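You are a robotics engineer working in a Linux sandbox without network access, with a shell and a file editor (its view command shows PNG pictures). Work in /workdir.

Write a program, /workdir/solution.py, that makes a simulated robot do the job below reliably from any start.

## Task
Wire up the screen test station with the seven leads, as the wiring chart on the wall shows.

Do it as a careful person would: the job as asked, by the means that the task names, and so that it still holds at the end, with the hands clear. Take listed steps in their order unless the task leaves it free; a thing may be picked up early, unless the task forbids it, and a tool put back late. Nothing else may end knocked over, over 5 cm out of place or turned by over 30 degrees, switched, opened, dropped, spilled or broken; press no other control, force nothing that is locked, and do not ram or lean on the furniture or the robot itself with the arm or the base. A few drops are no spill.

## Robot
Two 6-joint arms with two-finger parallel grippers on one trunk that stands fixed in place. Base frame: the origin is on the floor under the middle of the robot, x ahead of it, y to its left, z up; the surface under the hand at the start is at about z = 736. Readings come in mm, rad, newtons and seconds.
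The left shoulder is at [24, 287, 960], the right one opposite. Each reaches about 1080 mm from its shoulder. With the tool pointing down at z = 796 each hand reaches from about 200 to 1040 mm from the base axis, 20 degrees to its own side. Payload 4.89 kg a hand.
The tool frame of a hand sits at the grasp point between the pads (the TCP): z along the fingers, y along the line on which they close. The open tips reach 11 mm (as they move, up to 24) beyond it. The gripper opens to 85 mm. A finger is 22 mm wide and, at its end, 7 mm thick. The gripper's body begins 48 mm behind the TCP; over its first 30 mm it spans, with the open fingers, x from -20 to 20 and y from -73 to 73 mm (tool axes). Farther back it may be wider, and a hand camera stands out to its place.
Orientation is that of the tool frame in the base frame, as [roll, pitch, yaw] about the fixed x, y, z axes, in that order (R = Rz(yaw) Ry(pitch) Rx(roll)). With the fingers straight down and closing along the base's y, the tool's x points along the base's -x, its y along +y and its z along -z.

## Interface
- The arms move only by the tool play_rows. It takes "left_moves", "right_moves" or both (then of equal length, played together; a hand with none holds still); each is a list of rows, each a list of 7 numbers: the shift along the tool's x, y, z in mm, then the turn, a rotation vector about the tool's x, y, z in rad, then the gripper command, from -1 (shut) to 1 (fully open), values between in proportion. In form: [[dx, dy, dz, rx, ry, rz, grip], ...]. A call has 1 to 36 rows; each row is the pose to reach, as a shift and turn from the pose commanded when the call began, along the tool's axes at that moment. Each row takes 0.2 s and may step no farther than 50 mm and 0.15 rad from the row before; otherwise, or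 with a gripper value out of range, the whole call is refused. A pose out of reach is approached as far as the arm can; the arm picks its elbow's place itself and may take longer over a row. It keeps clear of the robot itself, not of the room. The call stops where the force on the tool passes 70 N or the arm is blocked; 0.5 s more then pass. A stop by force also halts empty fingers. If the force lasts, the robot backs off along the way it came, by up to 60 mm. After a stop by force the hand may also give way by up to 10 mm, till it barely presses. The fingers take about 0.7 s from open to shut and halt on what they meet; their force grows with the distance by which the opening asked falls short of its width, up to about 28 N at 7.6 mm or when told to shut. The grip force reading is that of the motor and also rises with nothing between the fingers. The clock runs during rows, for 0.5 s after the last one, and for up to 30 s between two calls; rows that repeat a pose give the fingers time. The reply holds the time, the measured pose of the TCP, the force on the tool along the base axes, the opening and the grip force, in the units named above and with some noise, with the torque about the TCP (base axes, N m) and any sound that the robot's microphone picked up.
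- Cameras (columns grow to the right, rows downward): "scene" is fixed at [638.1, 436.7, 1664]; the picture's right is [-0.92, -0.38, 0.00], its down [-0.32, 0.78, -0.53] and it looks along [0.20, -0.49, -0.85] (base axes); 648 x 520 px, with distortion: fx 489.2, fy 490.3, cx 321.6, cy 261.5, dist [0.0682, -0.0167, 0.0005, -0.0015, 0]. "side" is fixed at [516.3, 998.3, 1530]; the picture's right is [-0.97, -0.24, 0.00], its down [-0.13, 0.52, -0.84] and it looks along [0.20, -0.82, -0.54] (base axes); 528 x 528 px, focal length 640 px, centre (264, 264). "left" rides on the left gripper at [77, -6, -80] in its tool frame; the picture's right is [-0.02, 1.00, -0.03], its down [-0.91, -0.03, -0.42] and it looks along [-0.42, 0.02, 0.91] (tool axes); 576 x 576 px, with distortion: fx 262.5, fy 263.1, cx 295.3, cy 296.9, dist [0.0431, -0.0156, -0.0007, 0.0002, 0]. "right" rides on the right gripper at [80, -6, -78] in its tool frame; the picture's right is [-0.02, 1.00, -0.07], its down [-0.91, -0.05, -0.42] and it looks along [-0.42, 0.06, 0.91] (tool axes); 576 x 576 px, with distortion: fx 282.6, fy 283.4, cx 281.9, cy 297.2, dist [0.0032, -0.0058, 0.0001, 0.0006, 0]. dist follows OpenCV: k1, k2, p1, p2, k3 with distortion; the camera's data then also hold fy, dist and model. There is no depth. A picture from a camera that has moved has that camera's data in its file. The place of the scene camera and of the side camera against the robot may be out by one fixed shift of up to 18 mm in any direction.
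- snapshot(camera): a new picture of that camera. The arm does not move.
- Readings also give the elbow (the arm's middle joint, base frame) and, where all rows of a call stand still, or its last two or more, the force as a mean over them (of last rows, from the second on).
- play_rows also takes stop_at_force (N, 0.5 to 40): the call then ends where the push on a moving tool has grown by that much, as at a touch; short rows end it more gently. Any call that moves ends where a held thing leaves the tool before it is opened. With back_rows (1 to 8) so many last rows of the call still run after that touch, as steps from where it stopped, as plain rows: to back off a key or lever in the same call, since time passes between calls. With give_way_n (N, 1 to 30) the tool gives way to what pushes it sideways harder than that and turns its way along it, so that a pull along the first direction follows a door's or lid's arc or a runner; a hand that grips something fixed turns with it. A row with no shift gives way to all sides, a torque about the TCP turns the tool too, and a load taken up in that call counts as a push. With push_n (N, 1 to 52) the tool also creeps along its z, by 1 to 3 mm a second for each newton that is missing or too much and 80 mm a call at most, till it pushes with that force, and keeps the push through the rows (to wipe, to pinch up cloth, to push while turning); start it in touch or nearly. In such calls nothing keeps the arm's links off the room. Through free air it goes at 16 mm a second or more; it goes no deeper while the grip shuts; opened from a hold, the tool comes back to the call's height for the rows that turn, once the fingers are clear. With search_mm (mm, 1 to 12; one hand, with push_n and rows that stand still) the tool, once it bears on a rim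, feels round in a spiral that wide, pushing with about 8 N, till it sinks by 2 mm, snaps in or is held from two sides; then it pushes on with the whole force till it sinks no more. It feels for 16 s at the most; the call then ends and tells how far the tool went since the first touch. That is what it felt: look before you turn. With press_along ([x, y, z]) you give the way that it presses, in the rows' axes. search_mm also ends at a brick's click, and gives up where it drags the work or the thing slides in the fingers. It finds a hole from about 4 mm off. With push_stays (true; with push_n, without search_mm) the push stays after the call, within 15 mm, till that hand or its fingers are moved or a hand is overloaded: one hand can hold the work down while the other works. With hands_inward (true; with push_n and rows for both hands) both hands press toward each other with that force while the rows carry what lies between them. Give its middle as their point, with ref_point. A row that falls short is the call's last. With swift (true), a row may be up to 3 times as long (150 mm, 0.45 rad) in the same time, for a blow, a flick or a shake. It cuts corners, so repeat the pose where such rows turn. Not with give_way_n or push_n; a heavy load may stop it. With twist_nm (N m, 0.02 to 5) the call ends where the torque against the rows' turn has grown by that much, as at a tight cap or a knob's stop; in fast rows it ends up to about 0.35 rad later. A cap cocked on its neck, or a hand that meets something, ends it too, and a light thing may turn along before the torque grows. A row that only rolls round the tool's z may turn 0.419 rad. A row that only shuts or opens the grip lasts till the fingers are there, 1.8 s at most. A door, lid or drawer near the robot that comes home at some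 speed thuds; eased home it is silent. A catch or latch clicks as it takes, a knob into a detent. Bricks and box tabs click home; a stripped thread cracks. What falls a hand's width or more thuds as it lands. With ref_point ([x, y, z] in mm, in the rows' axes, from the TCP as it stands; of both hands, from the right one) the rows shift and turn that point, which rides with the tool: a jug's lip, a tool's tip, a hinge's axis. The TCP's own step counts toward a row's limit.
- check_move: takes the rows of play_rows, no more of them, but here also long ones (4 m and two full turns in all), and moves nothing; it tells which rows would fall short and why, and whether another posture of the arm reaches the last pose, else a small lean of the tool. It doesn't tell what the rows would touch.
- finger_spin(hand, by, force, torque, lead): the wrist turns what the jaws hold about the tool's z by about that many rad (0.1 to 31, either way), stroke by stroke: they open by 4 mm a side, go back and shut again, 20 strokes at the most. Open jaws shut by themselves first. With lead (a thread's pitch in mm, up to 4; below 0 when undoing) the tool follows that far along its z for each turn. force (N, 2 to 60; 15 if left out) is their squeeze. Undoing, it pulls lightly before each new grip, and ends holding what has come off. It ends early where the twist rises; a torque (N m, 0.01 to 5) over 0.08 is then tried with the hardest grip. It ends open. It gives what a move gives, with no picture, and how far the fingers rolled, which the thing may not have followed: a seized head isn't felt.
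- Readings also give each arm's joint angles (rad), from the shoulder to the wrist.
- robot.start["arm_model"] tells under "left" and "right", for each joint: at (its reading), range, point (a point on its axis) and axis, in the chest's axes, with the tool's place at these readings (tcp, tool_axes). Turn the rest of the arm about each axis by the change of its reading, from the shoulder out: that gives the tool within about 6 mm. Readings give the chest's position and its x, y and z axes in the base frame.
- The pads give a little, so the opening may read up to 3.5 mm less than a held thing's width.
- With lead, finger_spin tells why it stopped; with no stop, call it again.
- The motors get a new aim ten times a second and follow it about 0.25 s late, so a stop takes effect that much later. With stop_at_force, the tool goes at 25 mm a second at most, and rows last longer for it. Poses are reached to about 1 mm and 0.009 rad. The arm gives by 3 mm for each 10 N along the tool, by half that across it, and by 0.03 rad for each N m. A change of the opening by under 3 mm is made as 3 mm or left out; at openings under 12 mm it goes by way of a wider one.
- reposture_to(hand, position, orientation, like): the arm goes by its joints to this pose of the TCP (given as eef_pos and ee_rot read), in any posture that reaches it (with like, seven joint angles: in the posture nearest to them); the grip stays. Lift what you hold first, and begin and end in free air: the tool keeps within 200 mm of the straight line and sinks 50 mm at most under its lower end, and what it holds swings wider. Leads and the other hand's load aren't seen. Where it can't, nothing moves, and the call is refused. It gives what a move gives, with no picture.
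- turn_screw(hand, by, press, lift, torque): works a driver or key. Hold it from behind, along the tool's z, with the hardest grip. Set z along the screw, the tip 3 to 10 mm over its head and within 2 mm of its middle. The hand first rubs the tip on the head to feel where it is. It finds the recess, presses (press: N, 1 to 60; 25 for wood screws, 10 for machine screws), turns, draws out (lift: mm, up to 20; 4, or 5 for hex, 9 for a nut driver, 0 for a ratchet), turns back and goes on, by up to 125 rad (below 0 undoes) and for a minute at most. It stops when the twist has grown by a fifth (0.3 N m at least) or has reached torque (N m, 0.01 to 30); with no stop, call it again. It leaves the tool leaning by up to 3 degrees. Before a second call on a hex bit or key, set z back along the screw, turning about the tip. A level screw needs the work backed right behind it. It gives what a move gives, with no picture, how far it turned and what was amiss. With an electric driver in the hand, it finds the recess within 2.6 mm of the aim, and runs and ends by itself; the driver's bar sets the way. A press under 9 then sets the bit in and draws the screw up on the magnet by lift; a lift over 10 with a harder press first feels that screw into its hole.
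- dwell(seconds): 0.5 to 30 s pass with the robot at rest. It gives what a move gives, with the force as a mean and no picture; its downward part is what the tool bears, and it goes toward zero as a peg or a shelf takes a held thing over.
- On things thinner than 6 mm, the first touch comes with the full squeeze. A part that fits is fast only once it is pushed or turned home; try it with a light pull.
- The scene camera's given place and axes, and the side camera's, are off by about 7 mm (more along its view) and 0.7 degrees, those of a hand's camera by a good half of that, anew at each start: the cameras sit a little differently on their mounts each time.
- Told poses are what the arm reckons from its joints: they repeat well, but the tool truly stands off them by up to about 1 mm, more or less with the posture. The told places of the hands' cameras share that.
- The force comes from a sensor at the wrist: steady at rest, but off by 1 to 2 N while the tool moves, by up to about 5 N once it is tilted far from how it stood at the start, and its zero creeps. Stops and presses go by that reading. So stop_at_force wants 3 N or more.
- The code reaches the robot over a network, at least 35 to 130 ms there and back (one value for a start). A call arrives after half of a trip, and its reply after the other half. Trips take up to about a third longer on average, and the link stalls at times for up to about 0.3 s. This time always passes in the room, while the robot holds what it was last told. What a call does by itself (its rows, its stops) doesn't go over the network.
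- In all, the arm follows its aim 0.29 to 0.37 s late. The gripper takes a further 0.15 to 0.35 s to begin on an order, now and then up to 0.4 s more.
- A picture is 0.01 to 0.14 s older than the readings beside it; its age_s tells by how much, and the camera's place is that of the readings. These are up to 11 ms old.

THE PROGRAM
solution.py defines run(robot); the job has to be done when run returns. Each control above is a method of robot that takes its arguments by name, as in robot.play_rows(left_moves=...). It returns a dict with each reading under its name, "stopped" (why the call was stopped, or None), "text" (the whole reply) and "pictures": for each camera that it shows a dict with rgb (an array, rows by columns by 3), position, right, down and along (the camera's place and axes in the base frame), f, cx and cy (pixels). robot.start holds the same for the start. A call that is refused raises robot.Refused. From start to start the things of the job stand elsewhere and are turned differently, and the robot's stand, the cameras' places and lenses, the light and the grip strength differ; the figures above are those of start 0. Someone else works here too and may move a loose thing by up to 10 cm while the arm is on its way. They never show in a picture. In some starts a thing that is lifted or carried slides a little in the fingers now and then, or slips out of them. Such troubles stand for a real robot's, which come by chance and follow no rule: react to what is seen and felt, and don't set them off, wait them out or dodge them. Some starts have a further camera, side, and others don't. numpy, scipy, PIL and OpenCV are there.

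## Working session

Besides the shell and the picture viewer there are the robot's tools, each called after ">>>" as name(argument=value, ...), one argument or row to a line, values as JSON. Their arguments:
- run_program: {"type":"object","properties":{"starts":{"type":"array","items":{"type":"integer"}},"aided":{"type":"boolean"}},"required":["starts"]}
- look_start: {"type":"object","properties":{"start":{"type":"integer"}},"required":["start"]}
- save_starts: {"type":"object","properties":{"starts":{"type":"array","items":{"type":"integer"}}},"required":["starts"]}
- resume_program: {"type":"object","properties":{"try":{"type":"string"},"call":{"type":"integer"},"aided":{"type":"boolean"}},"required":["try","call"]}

Start 0 reads:
time: 0.0
left_eef_pos: [539.9, 151.2, 1049.6]
left_ee_rot: [-3.14, 0.0, 3.141]
left_contact_force: [0.0, 0.0, 0.0]
left_wrist_torque: [0.0, 0.0, 0.0]
left_grip_width: 85.2
left_gripper_force: 0.1
left_joint angles: [0.264, 0.122, 0.0, 1.681, 1.805, 1.571, 0.265]
left_elbow: [108.0, 400.0, 1382.0]
right_eef_pos: [685.3, -405.9, 1030.3]
right_ee_rot: [-3.141, 0.0, 3.142]
right_contact_force: [0.0, 0.0, 0.0]
right_wrist_torque: [0.0, 0.0, 0.0]
right_grip_width: 85.2
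right_gripper_force: 0.0
right_joint angles: [-0.194, 0.311, 0.0, 1.497, 1.81, 1.571, -0.194]
right_elbow: [189.1, -438.2, 1365.0]
chest position: [0.0, -0.1, 959.9]
chest axes: [[1.0, 0.0, 0.0], [0.0, 1.0, 0.0], [0.0, 0.0, 1.0]]
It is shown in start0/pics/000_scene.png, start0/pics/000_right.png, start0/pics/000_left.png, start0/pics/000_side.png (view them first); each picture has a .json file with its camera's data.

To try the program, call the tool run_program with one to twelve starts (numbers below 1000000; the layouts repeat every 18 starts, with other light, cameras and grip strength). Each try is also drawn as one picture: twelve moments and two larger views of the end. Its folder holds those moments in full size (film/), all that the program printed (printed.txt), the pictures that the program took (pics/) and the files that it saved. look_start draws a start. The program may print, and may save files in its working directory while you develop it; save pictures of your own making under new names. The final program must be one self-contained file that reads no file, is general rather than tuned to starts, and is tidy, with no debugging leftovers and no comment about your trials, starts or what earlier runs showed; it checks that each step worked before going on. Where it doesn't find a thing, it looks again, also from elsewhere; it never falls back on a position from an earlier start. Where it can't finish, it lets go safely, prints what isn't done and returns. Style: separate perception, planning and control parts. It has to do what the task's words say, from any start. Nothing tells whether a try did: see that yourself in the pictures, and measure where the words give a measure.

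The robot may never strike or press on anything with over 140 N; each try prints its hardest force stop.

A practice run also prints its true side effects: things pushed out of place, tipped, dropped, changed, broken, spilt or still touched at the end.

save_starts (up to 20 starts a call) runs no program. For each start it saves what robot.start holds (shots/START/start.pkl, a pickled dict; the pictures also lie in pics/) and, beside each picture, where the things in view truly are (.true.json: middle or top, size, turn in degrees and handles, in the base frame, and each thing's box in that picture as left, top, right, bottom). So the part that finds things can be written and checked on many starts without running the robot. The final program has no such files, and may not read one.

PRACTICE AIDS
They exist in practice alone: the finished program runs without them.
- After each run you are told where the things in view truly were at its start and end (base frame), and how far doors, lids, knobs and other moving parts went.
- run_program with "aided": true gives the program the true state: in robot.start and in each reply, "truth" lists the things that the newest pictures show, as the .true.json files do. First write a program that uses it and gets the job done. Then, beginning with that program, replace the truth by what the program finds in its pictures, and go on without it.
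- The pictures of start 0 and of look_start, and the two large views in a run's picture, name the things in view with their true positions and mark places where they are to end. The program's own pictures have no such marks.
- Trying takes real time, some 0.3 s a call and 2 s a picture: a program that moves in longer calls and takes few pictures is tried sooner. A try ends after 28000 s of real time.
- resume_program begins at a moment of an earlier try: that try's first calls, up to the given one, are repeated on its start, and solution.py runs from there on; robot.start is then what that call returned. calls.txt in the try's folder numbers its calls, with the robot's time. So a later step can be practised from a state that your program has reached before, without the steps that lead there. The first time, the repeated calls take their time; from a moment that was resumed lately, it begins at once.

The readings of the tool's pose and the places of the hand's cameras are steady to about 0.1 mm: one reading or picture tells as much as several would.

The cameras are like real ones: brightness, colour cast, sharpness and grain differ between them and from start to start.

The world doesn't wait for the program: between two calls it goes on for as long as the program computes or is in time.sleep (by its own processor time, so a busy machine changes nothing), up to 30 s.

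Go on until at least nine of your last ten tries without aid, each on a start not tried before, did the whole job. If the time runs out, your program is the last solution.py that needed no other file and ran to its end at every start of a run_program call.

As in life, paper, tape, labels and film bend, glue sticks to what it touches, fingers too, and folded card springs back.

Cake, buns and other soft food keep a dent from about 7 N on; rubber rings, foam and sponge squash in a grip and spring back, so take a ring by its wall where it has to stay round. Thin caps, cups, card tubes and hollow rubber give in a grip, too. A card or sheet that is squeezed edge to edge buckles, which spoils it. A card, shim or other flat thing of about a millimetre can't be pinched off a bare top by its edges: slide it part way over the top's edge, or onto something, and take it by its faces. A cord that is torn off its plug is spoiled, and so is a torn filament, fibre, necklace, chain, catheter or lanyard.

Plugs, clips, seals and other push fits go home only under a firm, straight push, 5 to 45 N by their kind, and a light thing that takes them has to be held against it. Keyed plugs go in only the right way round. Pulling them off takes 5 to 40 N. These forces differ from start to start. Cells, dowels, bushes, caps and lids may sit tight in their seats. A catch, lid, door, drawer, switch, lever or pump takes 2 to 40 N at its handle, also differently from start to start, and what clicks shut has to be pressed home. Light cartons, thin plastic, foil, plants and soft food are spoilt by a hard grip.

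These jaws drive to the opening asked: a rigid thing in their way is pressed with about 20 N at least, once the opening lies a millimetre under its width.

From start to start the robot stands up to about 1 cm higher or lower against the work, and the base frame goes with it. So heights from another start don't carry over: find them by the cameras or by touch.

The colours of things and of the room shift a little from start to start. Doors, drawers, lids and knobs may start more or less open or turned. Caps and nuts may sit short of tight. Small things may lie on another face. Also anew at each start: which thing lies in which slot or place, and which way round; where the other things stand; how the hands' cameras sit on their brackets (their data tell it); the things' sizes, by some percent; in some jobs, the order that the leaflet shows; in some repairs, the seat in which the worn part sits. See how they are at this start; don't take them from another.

```bash
cd /workdir; ls -laR . | head -60; cat start0/pics/*.json; nproc; free -g; python3 --version
```

```text
.:
total 16
drwxr-xr-x  4 agent agent 4096 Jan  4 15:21 .
drwxr-xr-x 22 root  root  4096 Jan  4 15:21 ..
drwxr-xr-x  2 agent agent 4096 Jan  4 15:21 pics
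drwxr-xr-x  3 agent agent 4096 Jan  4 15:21 start0

./pics:
total 8
drwxr-xr-x 2 agent agent 4096 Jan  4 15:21 .
drwxr-xr-x 4 agent agent 4096 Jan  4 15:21 ..

./start0:
total 12
drwxr-xr-x 3 agent agent 4096 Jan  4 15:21 .
drwxr-xr-x 4 agent agent 4096 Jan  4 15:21 ..
drwxr-xr-x 2 agent agent 4096 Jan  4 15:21 pics

./start0/pics:
total 1824
drwxr-xr-x 2 agent agent   4096 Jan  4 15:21 .
drwxr-xr-x 3 agent agent   4096 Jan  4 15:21 ..
-rw-r--r-- 1 agent agent    273 Jan  1  1970 000_left.json
-rw-r--r-- 1 agent agent 441269 Jan  1  1970 000_left.png
-rw-r--r-- 1 agent agent    275 Jan  1  1970 000_right.json
-rw-r--r-- 1 agent agent 406136 Jan  1  1970 000_right.png
-rw-r--r-- 1 agent agent    274 Jan  1  1970 000_scene.json
-rw-r--r-- 1 agent agent 519839 Jan  1  1970 000_scene.png
-rw-r--r-- 1 agent agent    195 Jan  1  1970 000_side.json
-rw-r--r-- 1 agent agent 468407 Jan  1  1970 000_side.png
{"position": [463.3, 144.6, 1128.6], "right": [0.0164, 0.9995, 0.0286], "down": [0.9088, -0.0269, 0.4164], "along": [0.417, 0.0191, -0.9087], "f": 262.5, "cx": 295.3, "cy": 296.9, "fy": 263.1, "dist": [0.0431, -0.0156, -0.0007, 0.0002, 0], "model": "radial", "age_s": 0.02}{"position": [605.1, -412.2, 1109.1], "right": [0.0164, 0.9971, 0.0748], "down": [0.9067, -0.0463, 0.4191], "along": [0.4213, 0.0609, -0.9048], "f": 282.6, "cx": 281.9, "cy": 297.2, "fy": 283.4, "dist": [0.0032, -0.0058, 0.0001, 0.0006, 0], "model": "radial", "age_s": 0.046}{"position": [638.1, 436.7, 1664.0], "right": [-0.9242, -0.382, 0.0], "down": [-0.3242, 0.7843, -0.5289], "along": [0.202, -0.4888, -0.8487], "f": 489.2, "cx": 321.6, "cy": 261.5, "fy": 490.3, "dist": [0.0682, -0.0167, 0.0005, -0.0015, 0], "model": "radial", "age_s": 0.042}{"position": [516.3, 998.3, 1530.0], "right": [-0.971, -0.2389, 0.0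], "down": [-0.1288, 0.5233, -0.8424], "along": [0.2013, -0.818, -0.5389], "f": 639.8, "cx": 264.0, "cy": 264.0, "age_s": 0.031}2
               total        used        free      shared  buff/cache   available
Mem:               3           0           3           0           0           3
Swap:              0           0           0
Python 3.13.15
```

View /workdir/start0/pics/000_scene.png

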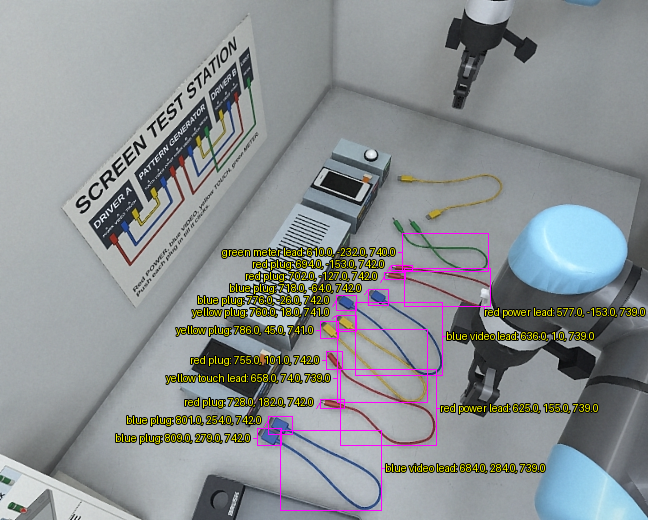

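View /workdir/start0/pics/000_right.png

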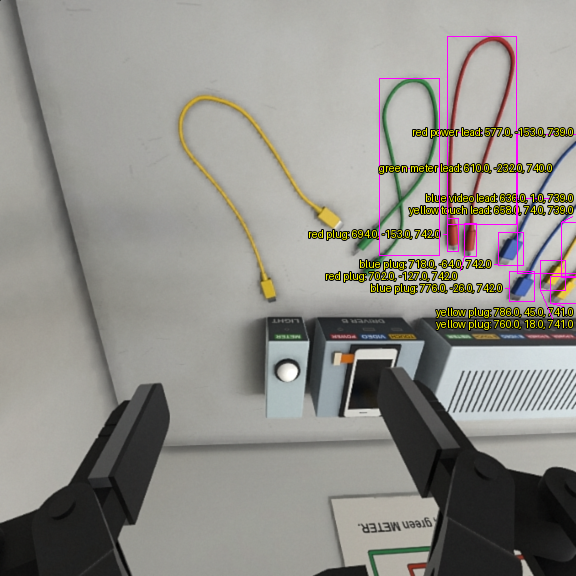

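View /workdir/start0/pics/000_left.png

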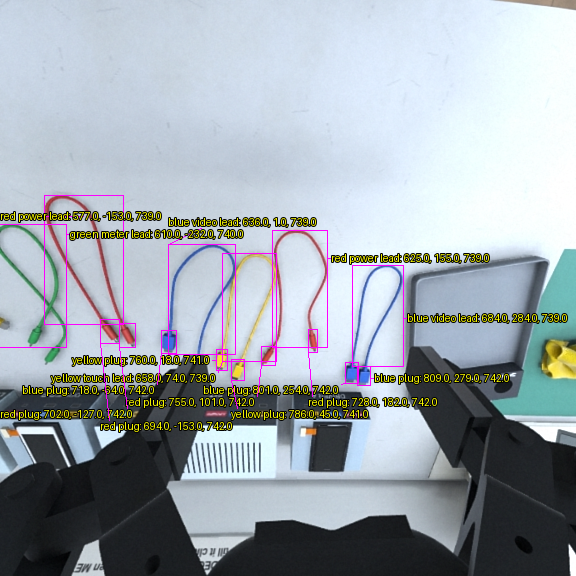

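View /workdir/start0/pics/000_side.png

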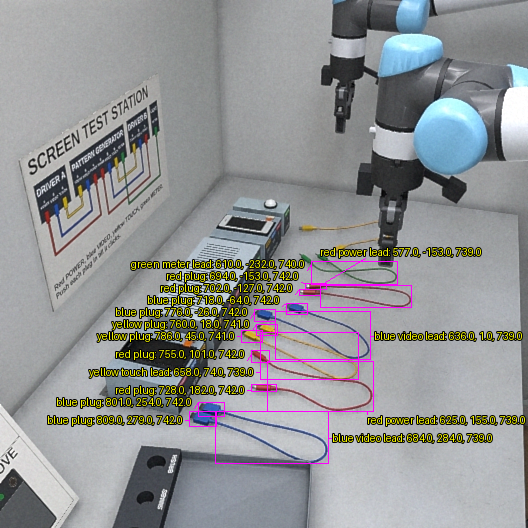

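>>> save_starts(
  starts=[0,1,2,3,4,5,6,7,8,9,10,11,12,13,14,15,16,17],
)

```text
shots/0: start.pkl, pics/000_scene.true.json, pics/000_right.true.json, pics/000_left.true.json, pics/000_side.true.json
shots/1: start.pkl, pics/000_scene.true.json, pics/000_right.true.json, pics/000_left.true.json, pics/000_side.true.json
shots/2: start.pkl, pics/000_scene.true.json, pics/000_right.true.json, pics/000_left.true.json, pics/000_side.true.json
shots/3: start.pkl, pics/000_scene.true.json, pics/000_right.true.json, pics/000_left.true.json, pics/000_side.true.json
shots/4: start.pkl, pics/000_scene.true.json, pics/000_right.true.json, pics/000_left.true.json, pics/000_side.true.json
shots/5: start.pkl, pics/000_scene.true.json, pics/000_right.true.json, pics/000_left.true.json, pics/000_side.true.json
shots/6: start.pkl, pics/000_scene.true.json, pics/000_right.true.json, pics/000_left.true.json, pics/000_side.true.json
shots/7: start.pkl, pics/000_scene.true.json, pics/000_right.true.json, pics/000_left.true.json, pics/000_side.true.json
shots/8: start.pkl, pics/000_scene.true.json, pics/000_right.true.json, pics/000_left.true.json, pics/000_side.true.json
shots/9: start.pkl, pics/000_scene.true.json, pics/000_right.true.json, pics/000_left.true.json, pics/000_side.true.json
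shots/10: start.pkl, pics/000_scene.true.json, pics/000_right.true.json, pics/000_left.true.json, pics/000_side.true.json
shots/11: start.pkl, pics/000_scene.true.json, pics/000_right.true.json, pics/000_left.true.json, pics/000_side.true.json
shots/12: start.pkl, pics/000_scene.true.json, pics/000_right.true.json, pics/000_left.true.json, pics/000_side.true.json
shots/13: start.pkl, pics/000_scene.true.json, pics/000_right.true.json, pics/000_left.true.json, pics/000_side.true.json
shots/14: start.pkl, pics/000_scene.true.json, pics/000_right.true.json, pics/000_left.true.json, pics/000_side.true.json
shots/15: start.pkl, pics/000_scene.true.json, pics/000_right.true.json, pics/000_left.true.json, pics/000_side.true.json
shots/16: start.pkl, pics/000_scene.true.json, pics/000_right.true.json, pics/000_left.true.json, pics/000_side.true.json
shots/17: start.pkl, pics/000_scene.true.json, pics/000_right.true.json, pics/000_left.true.json, pics/000_side.true.json
```

```bash
cd /workdir; ls shots/0 shots/0/pics; for c in scene right left side; do echo == $c; cat shots/0/pics/000_$c.true.json; echo; done; python3 -c "
import pickle
d=pickle.load(open('shots/0/start.pkl','rb'))
for k,v in d.items():
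    if k=='pictures':
        for c,p in v.items(): print(c,{a:(b if a!='rgb' else b.shape) for a,b in p.items()})
    else: print(k,v)
"; pip list 2>/dev/null; which gcc g++ cc
```

```text
shots/0:
pics
start.pkl

shots/0/pics:
000_left.json
000_left.png
000_left.true.json
000_right.json
000_right.png
000_right.true.json
000_scene.json
000_scene.png
000_scene.true.json
000_side.json
000_side.png
000_side.true.json
== scene
{"time_s": 0.0, "things": [{"name": "blue video lead", "centre": [684.0, 284.0, 739.0], "corners": [[599.0, 283.0, 738.0], [780.0, 256.0, 742.0], [789.0, 281.0, 742.0], [610.0, 320.0, 738.0]], "top_z": 742.0, "box": [280, 430, 381, 510]}, {"name": "blue plug", "centre": [809.0, 279.0, 742.0], "size": [19.0, 11.0, 45.0], "yaw": -95.0, "tilt": 90, "foot_top_z": [736.0, 747.0], "box": [257, 428, 281, 445]}, {"name": "blue plug", "centre": [801.0, 254.0, 742.0], "size": [19.0, 11.0, 45.0], "yaw": -94.0, "tilt": 90, "foot_top_z": [736.0, 747.0], "box": [268, 416, 292, 434]}, {"name": "red power lead", "centre": [625.0, 155.0, 739.0], "corners": [[547.0, 177.0, 739.0], [547.0, 134.0, 738.0], [737.0, 112.0, 742.0], [707.0, 179.0, 742.0]], "top_z": 742.0, "box": [340, 369, 436, 445]}, {"name": "red plug", "centre": [728.0, 182.0, 742.0], "size": [12.0, 12.0, 46.0], "yaw": -81.0, "tilt": 90, "foot_top_z": [736.0, 749.0], "box": [320, 399, 344, 408]}, {"name": "red plug", "centre": [755.0, 101.0, 742.0], "size": [12.0, 12.0, 46.0], "yaw": -121.0, "tilt": 90, "foot_top_z": [736.0, 748.0], "box": [326, 351, 342, 369]}, {"name": "yellow touch lead", "centre": [658.0, 74.0, 739.0], "corners": [[573.0, 86.0, 738.0], [740.0, 24.0, 741.0], [767.0, 54.0, 741.0], [591.0, 120.0, 738.0]], "top_z": 741.0, "box": [337, 329, 427, 402]}, {"name": "yellow plug", "centre": [786.0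, 45.0, 741.0], "size": [15.0, 10.0, 45.0], "yaw": -113.0, "tilt": 90, "foot_top_z": [736.0, 746.0], "box": [320, 321, 338, 338]}, {"name": "yellow plug", "centre": [760.0, 18.0, 741.0], "size": [15.0, 10.0, 45.0], "yaw": -107.0, "tilt": 90, "foot_top_z": [736.0, 746.0], "box": [336, 315, 356, 331]}, {"name": "blue video lead", "centre": [636.0, 1.0, 739.0], "corners": [[557.0, 25.0, 738.0], [698.0, -58.0, 742.0], [756.0, -22.0, 742.0], [577.0, 59.0, 738.0]], "top_z": 742.0, "box": [355, 302, 442, 375]}, {"name": "blue plug", "centre": [776.0, -26.0, 742.0], "size": [19.0, 11.0, 45.0], "yaw": -103.0, "tilt": 90, "foot_top_z": [736.0, 747.0], "box": [336, 295, 356, 310]}, {"name": "blue plug", "centre": [718.0, -64.0, 742.0], "size": [19.0, 11.0, 45.0], "yaw": -105.0, "tilt": 90, "foot_top_z": [736.0, 747.0], "box": [368, 289, 388, 305]}, {"name": "red power lead", "centre": [577.0, -153.0, 739.0], "corners": [[498.0, -132.0, 738.0], [496.0, -174.0, 738.0], [674.0, -159.0, 742.0], [681.0, -130.0, 742.0]], "top_z": 742.0, "box": [404, 268, 490, 306]}, {"name": "red plug", "centre": [702.0, -127.0, 742.0], "size": [12.0, 12.0, 46.0], "yaw": -81.0, "tilt": 90, "foot_top_z": [736.0, 748.0], "box": [384, 272, 405, 279]}, {"name": "red plug", "centre": [694.0, -153.0, 742.0], "size": [12.0, 12.0, 46.0], "yaw": -73.0, "tilt": 90, "foot_top_z": [736.0, 748.0], "box": [391, 265, 412, 270]}, {"name": "green meter lead", "centre": [610.0, -232.0, 740.0], "corners": [[530.0, -218.0, 739.0], [533.0, -256.0, 738.0], [719.0, -244.0, 742.0], [716.0, -241.0, 741.0]], "top_z": 744.0, "box": [402, 233, 488, 271]}]}
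== right
{"time_s": 0.0, "things": [{"name": "blue video lead", "centre": [684.0, 284.0, 739.0], "corners": [[599.0, 283.0, 738.0], [780.0, 256.0, 742.0], [789.0, 281.0, 742.0], [610.0, 320.0, 738.0]], "top_z": 742.0}, {"name": "blue plug", "centre": [809.0, 279.0, 742.0], "size": [19.0, 11.0, 45.0], "yaw": -95.0, "tilt": 90, "foot_top_z": [736.0, 747.0]}, {"name": "blue plug", "centre": [801.0, 254.0, 742.0], "size": [19.0, 11.0, 45.0], "yaw": -94.0, "tilt": 90, "foot_top_z": [736.0, 747.0]}, {"name": "red power lead", "centre": [625.0, 155.0, 739.0], "corners": [[547.0, 177.0, 739.0], [547.0, 134.0, 738.0], [737.0, 112.0, 742.0], [707.0, 179.0, 742.0]], "top_z": 742.0}, {"name": "red plug", "centre": [728.0, 182.0, 742.0], "size": [12.0, 12.0, 46.0], "yaw": -81.0, "tilt": 90, "foot_top_z": [736.0, 749.0]}, {"name": "red plug", "centre": [755.0, 101.0, 742.0], "size": [12.0, 12.0, 46.0], "yaw": -121.0, "tilt": 90, "foot_top_z": [736.0, 748.0]}, {"name": "yellow touch lead", "centre": [658.0, 74.0, 739.0], "corners": [[573.0, 86.0, 738.0], [740.0, 24.0, 741.0], [767.0, 54.0, 741.0], [591.0, 120.0, 738.0]], "top_z": 741.0, "box": [561, 222, 584, 277]}, {"name": "yellow plug", "centre": [786.0, 45.0, 741.0], "size": [15.0, 10.0, 45.0], "yaw": -113.0, "tilt": 90, "foot_top_z": [736.0, 746.0], "box": [550, 276, 577, 303]}, {"name": "yellow plug", "centre": [760.0, 18.0, 741.0], "size": [15.0, 10.0, 45.0], "yaw": -107.0, "tilt": 90, "foot_top_z": [736.0, 746.0], "box": [540, 260, 565, 290]}, {"name": "blue video lead", "centre": [636.0, 1.0, 739.0], "corners": [[557.0, 25.0, 738.0], [698.0, -58.0, 742.0], [756.0, -22.0, 742.0], [577.0, 59.0, 738.0]], "top_z": 742.0, "box": [517, 134, 584, 273]}, {"name": "blue plug", "centre": [776.0, -26.0, 742.0], "size": [19.0, 11.0, 45.0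], "yaw": -103.0, "tilt": 90, "foot_top_z": [736.0, 747.0], "box": [509, 271, 534, 301]}, {"name": "blue plug", "centre": [718.0, -64.0, 742.0], "size": [19.0, 11.0, 45.0], "yaw": -105.0, "tilt": 90, "foot_top_z": [736.0, 747.0], "box": [498, 232, 523, 265]}, {"name": "red power lead", "centre": [577.0, -153.0, 739.0], "corners": [[498.0, -132.0, 738.0], [496.0, -174.0, 738.0], [674.0, -159.0, 742.0], [681.0, -130.0, 742.0]], "top_z": 742.0, "box": [447, 36, 516, 224]}, {"name": "red plug", "centre": [702.0, -127.0, 742.0], "size": [12.0, 12.0, 46.0], "yaw": -81.0, "tilt": 90, "foot_top_z": [736.0, 748.0], "box": [464, 223, 476, 256]}, {"name": "red plug", "centre": [694.0, -153.0, 742.0], "size": [12.0, 12.0, 46.0], "yaw": -73.0, "tilt": 90, "foot_top_z": [736.0, 748.0], "box": [447, 218, 458, 251]}, {"name": "green meter lead", "centre": [610.0, -232.0, 740.0], "corners": [[530.0, -218.0, 739.0], [533.0, -256.0, 738.0], [719.0, -244.0, 742.0], [716.0, -241.0, 741.0]], "top_z": 744.0, "box": [379, 78, 439, 255]}]}
== left
{"time_s": 0.0, "things": [{"name": "blue video lead", "centre": [684.0, 284.0, 739.0], "corners": [[599.0, 283.0, 738.0], [780.0, 256.0, 742.0], [789.0, 281.0, 742.0], [610.0, 320.0, 738.0]], "top_z": 742.0, "box": [352, 265, 403, 366]}, {"name": "blue plug", "centre": [809.0, 279.0, 742.0], "size": [19.0, 11.0, 45.0], "yaw": -95.0, "tilt": 90, "foot_top_z": [736.0, 747.0], "box": [357, 366, 370, 385]}, {"name": "blue plug", "centre": [801.0, 254.0, 742.0], "size": [19.0, 11.0, 45.0], "yaw": -94.0, "tilt": 90, "foot_top_z": [736.0, 747.0], "box": [345, 362, 358, 383]}, {"name": "red power lead", "centre": [625.0, 155.0, 739.0], "corners": [[547.0, 177.0, 739.0], [547.0, 134.0, 738.0], [737.0, 112.0, 742.0], [707.0, 179.0, 742.0]], "top_z": 742.0, "box":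 [272, 230, 327, 347]}, {"name": "red plug", "centre": [728.0, 182.0, 742.0], "size": [12.0, 12.0, 46.0], "yaw": -81.0, "tilt": 90, "foot_top_z": [736.0, 749.0], "box": [308, 329, 317, 352]}, {"name": "red plug", "centre": [755.0, 101.0, 742.0], "size": [12.0, 12.0, 46.0], "yaw": -121.0, "tilt": 90, "foot_top_z": [736.0, 748.0], "box": [261, 346, 275, 365]}, {"name": "yellow touch lead", "centre": [658.0, 74.0, 739.0], "corners": [[573.0, 86.0, 738.0], [740.0, 24.0, 741.0], [767.0, 54.0, 741.0], [591.0, 120.0, 738.0]], "top_z": 741.0, "box": [222, 253, 276, 361]}, {"name": "yellow plug", "centre": [786.0, 45.0, 741.0], "size": [15.0, 10.0, 45.0], "yaw": -113.0, "tilt": 90, "foot_top_z": [736.0, 746.0], "box": [231, 359, 244, 380]}, {"name": "yellow plug", "centre": [760.0, 18.0, 741.0], "size": [15.0, 10.0, 45.0], "yaw": -107.0, "tilt": 90, "foot_top_z": [736.0, 746.0], "box": [216, 349, 227, 370]}, {"name": "blue video lead", "centre": [636.0, 1.0, 739.0], "corners": [[557.0, 25.0, 738.0], [698.0, -58.0, 742.0], [756.0, -22.0, 742.0], [577.0, 59.0, 738.0]], "top_z": 742.0, "box": [168, 244, 235, 354]}, {"name": "blue plug", "centre": [776.0, -26.0, 742.0], "size": [19.0, 11.0, 45.0], "yaw": -103.0, "tilt": 90, "foot_top_z": [736.0, 747.0]}, {"name": "blue plug", "centre": [718.0, -64.0, 742.0], "size": [19.0, 11.0, 45.0], "yaw": -105.0, "tilt": 90, "foot_top_z": [736.0, 747.0], "box": [161, 330, 176, 353]}, {"name": "red power lead", "centre": [577.0, -153.0, 739.0], "corners": [[498.0, -132.0, 738.0], [496.0, -174.0, 738.0], [674.0, -159.0, 742.0], [681.0, -130.0, 742.0]], "top_z": 742.0, "box": [44, 195, 123, 324]}, {"name": "red plug", "centre": [702.0, -127.0, 742.0], "size": [12.0, 12.0, 46.0], "yaw": -81.0, "tilt": 90, "foot_top_z": [736.0, 748.0], "box": [119, 323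, 135, 347]}, {"name": "red plug", "centre": [694.0, -153.0, 742.0], "size": [12.0, 12.0, 46.0], "yaw": -73.0, "tilt": 90, "foot_top_z": [736.0, 748.0], "box": [100, 319, 119, 343]}, {"name": "green meter lead", "centre": [610.0, -232.0, 740.0], "corners": [[530.0, -218.0, 739.0], [533.0, -256.0, 738.0], [719.0, -244.0, 742.0], [716.0, -241.0, 741.0]], "top_z": 744.0, "box": [-6, 224, 66, 347]}]}
== side
{"time_s": 0.0, "things": [{"name": "blue video lead", "centre": [684.0, 284.0, 739.0], "corners": [[599.0, 283.0, 738.0], [780.0, 256.0, 742.0], [789.0, 281.0, 742.0], [610.0, 320.0, 738.0]], "top_z": 742.0, "box": [215, 411, 328, 463]}, {"name": "blue plug", "centre": [809.0, 279.0, 742.0], "size": [19.0, 11.0, 45.0], "yaw": -95.0, "tilt": 90, "foot_top_z": [736.0, 747.0], "box": [189, 411, 216, 426]}, {"name": "blue plug", "centre": [801.0, 254.0, 742.0], "size": [19.0, 11.0, 45.0], "yaw": -94.0, "tilt": 90, "foot_top_z": [736.0, 747.0], "box": [198, 402, 224, 416]}, {"name": "red power lead", "centre": [625.0, 155.0, 739.0], "corners": [[547.0, 177.0, 739.0], [547.0, 134.0, 738.0], [737.0, 112.0, 742.0], [707.0, 179.0, 742.0]], "top_z": 742.0, "box": [267, 361, 373, 411]}, {"name": "red plug", "centre": [728.0, 182.0, 742.0], "size": [12.0, 12.0, 46.0], "yaw": -81.0, "tilt": 90, "foot_top_z": [736.0, 749.0], "box": [251, 384, 276, 391]}, {"name": "red plug", "centre": [755.0, 101.0, 742.0], "size": [12.0, 12.0, 46.0], "yaw": -121.0, "tilt": 90, "foot_top_z": [736.0, 748.0], "box": [251, 350, 269, 362]}, {"name": "yellow touch lead", "centre": [658.0, 74.0, 739.0], "corners": [[573.0, 86.0, 738.0], [740.0, 24.0, 741.0], [767.0, 54.0, 741.0], [591.0, 120.0, 738.0]], "top_z": 741.0, "box": [260, 332, 358, 379]}, {"name": "yellow plug", "centre": [786.0, 45.0, 741.0], "size":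 [15.0, 10.0, 45.0], "yaw": -113.0, "tilt": 90, "foot_top_z": [736.0, 746.0], "box": [241, 330, 262, 342]}, {"name": "yellow plug", "centre": [760.0, 18.0, 741.0], "size": [15.0, 10.0, 45.0], "yaw": -107.0, "tilt": 90, "foot_top_z": [736.0, 746.0], "box": [256, 324, 277, 335]}, {"name": "blue video lead", "centre": [636.0, 1.0, 739.0], "corners": [[557.0, 25.0, 738.0], [698.0, -58.0, 742.0], [756.0, -22.0, 742.0], [577.0, 59.0, 738.0]], "top_z": 742.0, "box": [275, 311, 370, 359]}, {"name": "blue plug", "centre": [776.0, -26.0, 742.0], "size": [19.0, 11.0, 45.0], "yaw": -103.0, "tilt": 90, "foot_top_z": [736.0, 747.0], "box": [254, 309, 275, 321]}, {"name": "blue plug", "centre": [718.0, -64.0, 742.0], "size": [19.0, 11.0, 45.0], "yaw": -105.0, "tilt": 90, "foot_top_z": [736.0, 747.0], "box": [286, 303, 307, 314]}, {"name": "red power lead", "centre": [577.0, -153.0, 739.0], "corners": [[498.0, -132.0, 738.0], [496.0, -174.0, 738.0], [674.0, -159.0, 742.0], [681.0, -130.0, 742.0]], "top_z": 742.0, "box": [320, 285, 411, 307]}, {"name": "red plug", "centre": [702.0, -127.0, 742.0], "size": [12.0, 12.0, 46.0], "yaw": -81.0, "tilt": 90, "foot_top_z": [736.0, 748.0], "box": [299, 289, 320, 295]}, {"name": "red plug", "centre": [694.0, -153.0, 742.0], "size": [12.0, 12.0, 46.0], "yaw": -73.0, "tilt": 90, "foot_top_z": [736.0, 748.0], "box": [305, 283, 326, 289]}, {"name": "green meter lead", "centre": [610.0, -232.0, 740.0], "corners": [[530.0, -218.0, 739.0], [533.0, -256.0, 738.0], [719.0, -244.0, 742.0], [716.0, -241.0, 741.0]], "top_z": 744.0, "box": [311, 261, 397, 284]}]}
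stopped None
text time: 0.0
left_eef_pos: [539.9, 151.2, 1049.6]
left_ee_rot: [-3.14, 0.0, 3.141]
left_contact_force: [0.0, 0.0, 0.0]
left_wrist_torque: [0.0, 0.0, 0.0]
left_grip_width: 85.2
left_gripper_force: 0.1
left_joint angles: [0.264, 0.122, 0.0, 1.681, 1.805, 1.571, 0.265]
left_elbow: [108.0, 400.0, 1382.0]
right_eef_pos: [685.3, -405.9, 1030.3]
right_ee_rot: [-3.141, 0.0, 3.142]
right_contact_force: [0.0, 0.0, 0.0]
right_wrist_torque: [0.0, 0.0, 0.0]
right_grip_width: 85.2
right_gripper_force: 0.0
right_joint angles: [-0.194, 0.311, 0.0, 1.497, 1.81, 1.571, -0.194]
right_elbow: [189.1, -438.2, 1365.0]
chest position: [0.0, -0.1, 959.9]
chest axes: [[1.0, 0.0, 0.0], [0.0, 1.0, 0.0], [0.0, 0.0, 1.0]]
time 0.0
left_eef_pos [539.9, 151.2, 1049.6]
left_ee_rot [-3.14, 0.0, 3.141]
left_contact_force [0.0, 0.0, 0.0]
left_wrist_torque [0.0, 0.0, 0.0]
left_grip_width 85.2
left_gripper_force 0.1
left_joint angles [0.264, 0.122, 0.0, 1.681, 1.805, 1.571, 0.265]
left_elbow [108.0, 400.0, 1382.0]
right_eef_pos [685.3, -405.9, 1030.3]
right_ee_rot [-3.141, 0.0, 3.142]
right_contact_force [0.0, 0.0, 0.0]
right_wrist_torque [0.0, 0.0, 0.0]
right_grip_width 85.2
right_gripper_force 0.0
right_joint angles [-0.194, 0.311, 0.0, 1.497, 1.81, 1.571, -0.194]
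right_elbow [189.1, -438.2, 1365.0]
chest position [0.0, -0.1, 959.9]
chest axes [[1.0, 0.0, 0.0], [0.0, 1.0, 0.0], [0.0, 0.0, 1.0]]
scene {'position': array([ 638.1,  436.7, 1664. ]), 'right': array([-0.9242, -0.382 ,  0.    ]), 'down': array([-0.3242,  0.7843, -0.5289]), 'along': array([ 0.202 , -0.4888, -0.8487]), 'f': 489.2, 'cx': 321.6, 'cy': 261.5, 'fy': 490.3, 'dist': array([ 0.0682, -0.0167,  0.0005, -0.0015,  0.    ]), 'model': 'radial', 'age_s': 0.042, 'rgb': (520, 648, 3)}
right {'position': array([ 605.1, -412.2, 1109.1]), 'right': array([0.0164, 0.9971, 0.0748]), 'down': array([ 0.9067, -0.0463,  0.4191]), 'along': array([ 0.4213,  0.0609, -0.9048]), 'f': 282.6, 'cx': 281.9, 'cy': 297.2, 'fy': 283.4, 'dist': array([ 0.0032, -0.0058,  0.0001,  0.0006,  0.    ]), 'model': 'radial', 'age_s': 0.046, 'rgb': (576, 576, 3)}
left {'position': array([ 463.3,  144.6, 1128.6]), 'right': array([0.0164, 0.9995, 0.0286]), 'down': array([ 0.9088, -0.0269,  0.4164]), 'along': array([ 0.417 ,  0.0191, -0.9087]), 'f': 262.5, 'cx': 295.3, 'cy': 296.9, 'fy': 263.1, 'dist': array([ 0.0431, -0.0156, -0.0007,  0.0002,  0.    ]), 'model': 'radial', 'age_s': 0.02, 'rgb': (576, 576, 3)}
side {'position': array([ 516.3,  998.3, 1530. ]), 'right': array([-0.971 , -0.2389,  0.    ]), 'down': array([-0.1288,  0.5233, -0.8424]), 'along': array([ 0.2013, -0.818 , -0.5389]), 'f': 639.8, 'cx': 264.0, 'cy': 264.0, 'age_s': 0.031, 'rgb': (528, 528, 3)}
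arm_model {'left': {'at': [0.26424, 0.1227, 0.0, 1.68075, 1.8045, 1.5701, 0.26494], 'range': [[-2.96706, 2.96706], [-1.65806, 1.95477], [0.0, 0.0], [0.03491, 2.86234], [-1.15192, 4.76475], [-2.96706, 2.96706], [-3.05433, 3.05433]], 'point': [[60.0, 420.0, 0.0], [24.0, 286.8, 0.0], [24.0, 286.8, 0.0], [108.4, 399.7, 421.8], [476.6, 300.1, 331.4], [443.4, 177.5, 331.4], [540.0, 151.3, 231.5]], 'axis': [[0.0, 0.0, -1.0], [0.2611, 0.9653, 0.0], [0.0, 0.0, 0.0], [0.2611, 0.9653, 0.0], [-0.2611, -0.9653, 0.0], [0.9653, -0.2611, 0.0009], [-0.0006, 0.0009, 1.0]], 'slides': [False, False, False, False, False, False, False], 'tcp': [540.1, 151.1, 89.4], 'tool_axes': [[-1.0, -0.0008, -0.0006], [-0.0008, 1.0, -0.0009], [0.0006, -0.0009, -1.0]]}, 'right': {'at': [-0.19356, 0.31049, 0.0, 1.49837, 1.80903, 1.57115, -0.19373], 'range': [[-2.96706, 2.96706], [-1.65806, 1.95477], [0.0, 0.0], [0.03491, 2.86234], [-1.15192, 4.76475], [-2.96706, 2.96706], [-3.05433, 3.05433]], 'point': [[60.0, -420.0, 0.0], [86.5, -284.6, 0.0], [86.5, -284.6, 0.0], [188.8, -438.1, 404.7], [562.6, -511.4, 312.3], [587.0, -386.7, 312.3], [685.2, -406.0, 212.3]], 'axis': [[0.0, 0.0, 1.0], [0.1923, 0.9813, 0.0], [0.0, 0.0, 0.0], [0.1923, 0.9813, 0.0], [-0.1923, -0.9813, 0.0], [-0.9813, 0.1923, -0.0003], [0.0003, -0.0003, -1.0]], 'slides': [False, False, False, False, False, False, False], 'tcp': [685.2, -406.0, 70.3], 'tool_axes': [[-1.0, -0.0003, -0.0003], [-0.0003, 1.0, -0.0003], [0.0003, -0.0003, -1.0]]}}which: no gcc in (/usr/local/sbin:/usr/local/bin:/usr/sbin:/usr/bin:/sbin:/bin)
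which: no g++ in (/usr/local/sbin:/usr/local/bin:/usr/sbin:/usr/bin:/sbin:/bin)
which: no cc in (/usr/local/sbin:/usr/local/bin:/usr/sbin:/usr/bin:/sbin:/bin)
```

```bash
cd /workdir; python3 -c "
import pkgutil
print([m.name for m in pkgutil.iter_modules() if 'site-packages' in str(m.module_finder)])
import cv2, scipy, numpy; print(cv2.__version__, scipy.__version__, numpy.__version__)
"; mkdir -p w; cat > w/m.py <<'E'
import pickle, numpy as np, cv2, json
from PIL import Image
for k in range(3):
    ims=[]
    for s in range(6*k,6*k+6):
        d=pickle.load(open(f'shots/{s}/start.pkl','rb'))
        im=d['pictures']['scene']['rgb']
        print(s,{c:(p['rgb'].shape,p['f']) for c,p in d['pictures'].items()},d['left_eef_pos'],d['right_eef_pos'],d['chest position'],d['pictures']['scene']['position'])
        im=cv2.resize(im,(648,520)); cv2.putText(im,str(s),(10,30),0,1,(255,0,0),2)
        ims.append(im)
    Image.fromarray(np.vstack([np.hstack(ims[:3]),np.hstack(ims[3:])])).save(f'w/scene{k}.png')
E
python3 w/m.py
```

```text
['OpenGL', 'PIL', 'absl', 'etils', 'fsspec', 'glfw', 'importlib_resources', 'mujoco', 'numpy', 'scipy', 'typing_extensions', 'zipp']
4.12.0 1.16.1 2.3.5
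0 {'scene': ((520, 648, 3), 489.2), 'right': ((576, 576, 3), 282.6), 'left': ((576, 576, 3), 262.5), 'side': ((528, 528, 3), 639.8)} [539.9, 151.2, 1049.6] [685.3, -405.9, 1030.3] [0.0, -0.1, 959.9] [ 638.1  436.7 1664. ]
1 {'scene': ((520, 648, 3), 694.3), 'right': ((576, 576, 3), 275.3), 'left': ((576, 576, 3), 316.5), 'side': ((528, 528, 3), 404.0)} [632.8, 191.5, 1047.4] [490.0, -272.6, 1125.2] [-0.0, -0.1, 959.9] [  92.5 1187.1 1747.2]
2 {'scene': ((520, 648, 3), 678.6), 'right': ((576, 576, 3), 300.7), 'left': ((576, 576, 3), 275.9), 'side': ((528, 528, 3), 497.4)} [497.2, 257.2, 1031.2] [528.5, -185.7, 1076.3] [-0.0, -0.0, 960.3] [ 538.5  716.9 1939.3]
3 {'scene': ((520, 648, 3), 498.8), 'right': ((576, 576, 3), 316.0), 'left': ((576, 576, 3), 289.0), 'side': ((528, 528, 3), 725.3)} [636.8, 248.3, 1097.1] [661.9, -338.6, 1036.0] [0.2, -0.0, 959.9] [ 630.3  673.9 1489.1]
4 {'scene': ((520, 648, 3), 524.3), 'right': ((576, 576, 3), 264.2), 'left': ((576, 576, 3), 267.7), 'side': ((528, 528, 3), 725.3)} [507.3, 236.9, 1012.0] [590.3, -245.4, 1016.4] [-0.2, 0.1, 960.1] [ 603.4  493.7 1628.8]
5 {'scene': ((520, 648, 3), 715.4), 'right': ((576, 576, 3), 300.7), 'left': ((576, 576, 3), 306.1), 'side': ((528, 528, 3), 725.3)} [669.6, 330.9, 1048.0] [523.8, -199.7, 1046.0] [0.1, 0.0, 960.0] [ 320.2 1009.6 1515.1]
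6 {'scene': ((520, 648, 3), 461.8), 'right': ((576, 576, 3), 304.8), 'left': ((576, 576, 3), 277.3), 'side': ((528, 528, 3), 725.3)} [617.0, 264.7, 1101.5] [555.2, -287.9, 1061.3] [-0.1, 0.1, 960.0] [ 828.9  613.7 1529.2]
7 {'scene': ((520, 648, 3), 529.0), 'right': ((576, 576, 3), 302.1), 'left': ((576, 576, 3), 268.1), 'side': ((528, 528, 3), 725.3)} [569.8, 258.5, 1015.6] [559.1, -221.4, 1027.7] [0.0, -0.1, 959.9] [ 744.1  548.5 1616.5]
8 {'scene': ((520, 648, 3), 477.8), 'right': ((576, 576, 3), 269.5), 'left': ((576, 576, 3), 325.0), 'side': ((528, 528, 3), 725.3)} [541.5, 256.6, 1078.9] [660.2, -306.8, 1046.6] [0.0, 0.1, 959.9] [ 754.9  628.3 1565.8]
9 {'scene': ((520, 648, 3), 483.1), 'right': ((576, 576, 3), 299.0), 'left': ((576, 576, 3), 298.2), 'side': ((528, 528, 3), 725.3)} [564.1, 223.4, 1105.0] [657.9, -264.0, 1056.5] [-0.2, -0.0, 960.1] [ 649.7  684.6 1410. ]
10 {'scene': ((520, 648, 3), 680.7), 'right': ((576, 576, 3), 259.8), 'left': ((576, 576, 3), 267.5), 'side': ((528, 528, 3), 725.3)} [548.2, 240.4, 1076.7] [666.5, -277.7, 1058.9] [0.0, -0.0, 960.0] [-107.3  765.1 1530.6]
11 {'scene': ((520, 648, 3), 504.6), 'right': ((576, 576, 3), 254.1), 'left': ((576, 576, 3), 246.5), 'side': ((528, 528, 3), 725.3)} [521.1, 206.1, 1095.7] [606.6, -284.4, 1053.2] [0.0, 0.1, 960.0] [ 585.8  691.2 1429.8]
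12 {'scene': ((520, 648, 3), 588.2), 'right': ((576, 576, 3), 306.3), 'left': ((576, 576, 3), 301.0), 'side': ((528, 528, 3), 725.3)} [661.2, 271.1, 1085.3] [591.6, -313.0, 1122.7] [0.0, 0.2, 960.2] [ 269.   605.7 1387.9]
13 {'scene': ((520, 648, 3), 462.3), 'right': ((576, 576, 3), 267.1), 'left': ((576, 576, 3), 288.4), 'side': ((528, 528, 3), 725.3)} [625.8, 150.5, 1066.3] [485.6, -346.0, 1065.9] [0.2, 0.0, 959.9] [ 784.8  623.5 1465.8]
14 {'scene': ((520, 648, 3), 457.0), 'right': ((576, 576, 3), 289.3), 'left': ((576, 576, 3), 257.0), 'side': ((528, 528, 3), 416.5)} [620.8, 228.5, 1099.1] [654.9, -296.1, 1040.4] [0.2, -0.1, 960.0] [ 747.6  651.6 1461.2]
15 {'scene': ((520, 648, 3), 517.4), 'right': ((576, 576, 3), 317.5), 'left': ((576, 576, 3), 326.4), 'side': ((528, 528, 3), 725.3)} [551.9, 275.7, 1047.5] [608.7, -299.5, 1026.3] [0.1, -0.0, 960.2] [ 595.4  586.6 1597.7]
16 {'scene': ((520, 648, 3), 514.9), 'right': ((576, 576, 3), 286.4), 'left': ((576, 576, 3), 310.6), 'side': ((528, 528, 3), 725.3)} [650.1, 251.0, 1041.1] [646.4, -402.0, 1068.0] [-0.1, -0.1, 959.9] [ 456.2  673.4 1343.3]
17 {'scene': ((520, 648, 3), 559.0), 'right': ((576, 576, 3), 306.5), 'left': ((576, 576, 3), 289.7), 'side': ((528, 528, 3), 436.3)} [562.1, 196.7, 1044.8] [553.9, -235.4, 1099.1] [-0.1, 0.1, 960.0] [ 494.   838.4 1084.1]
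```

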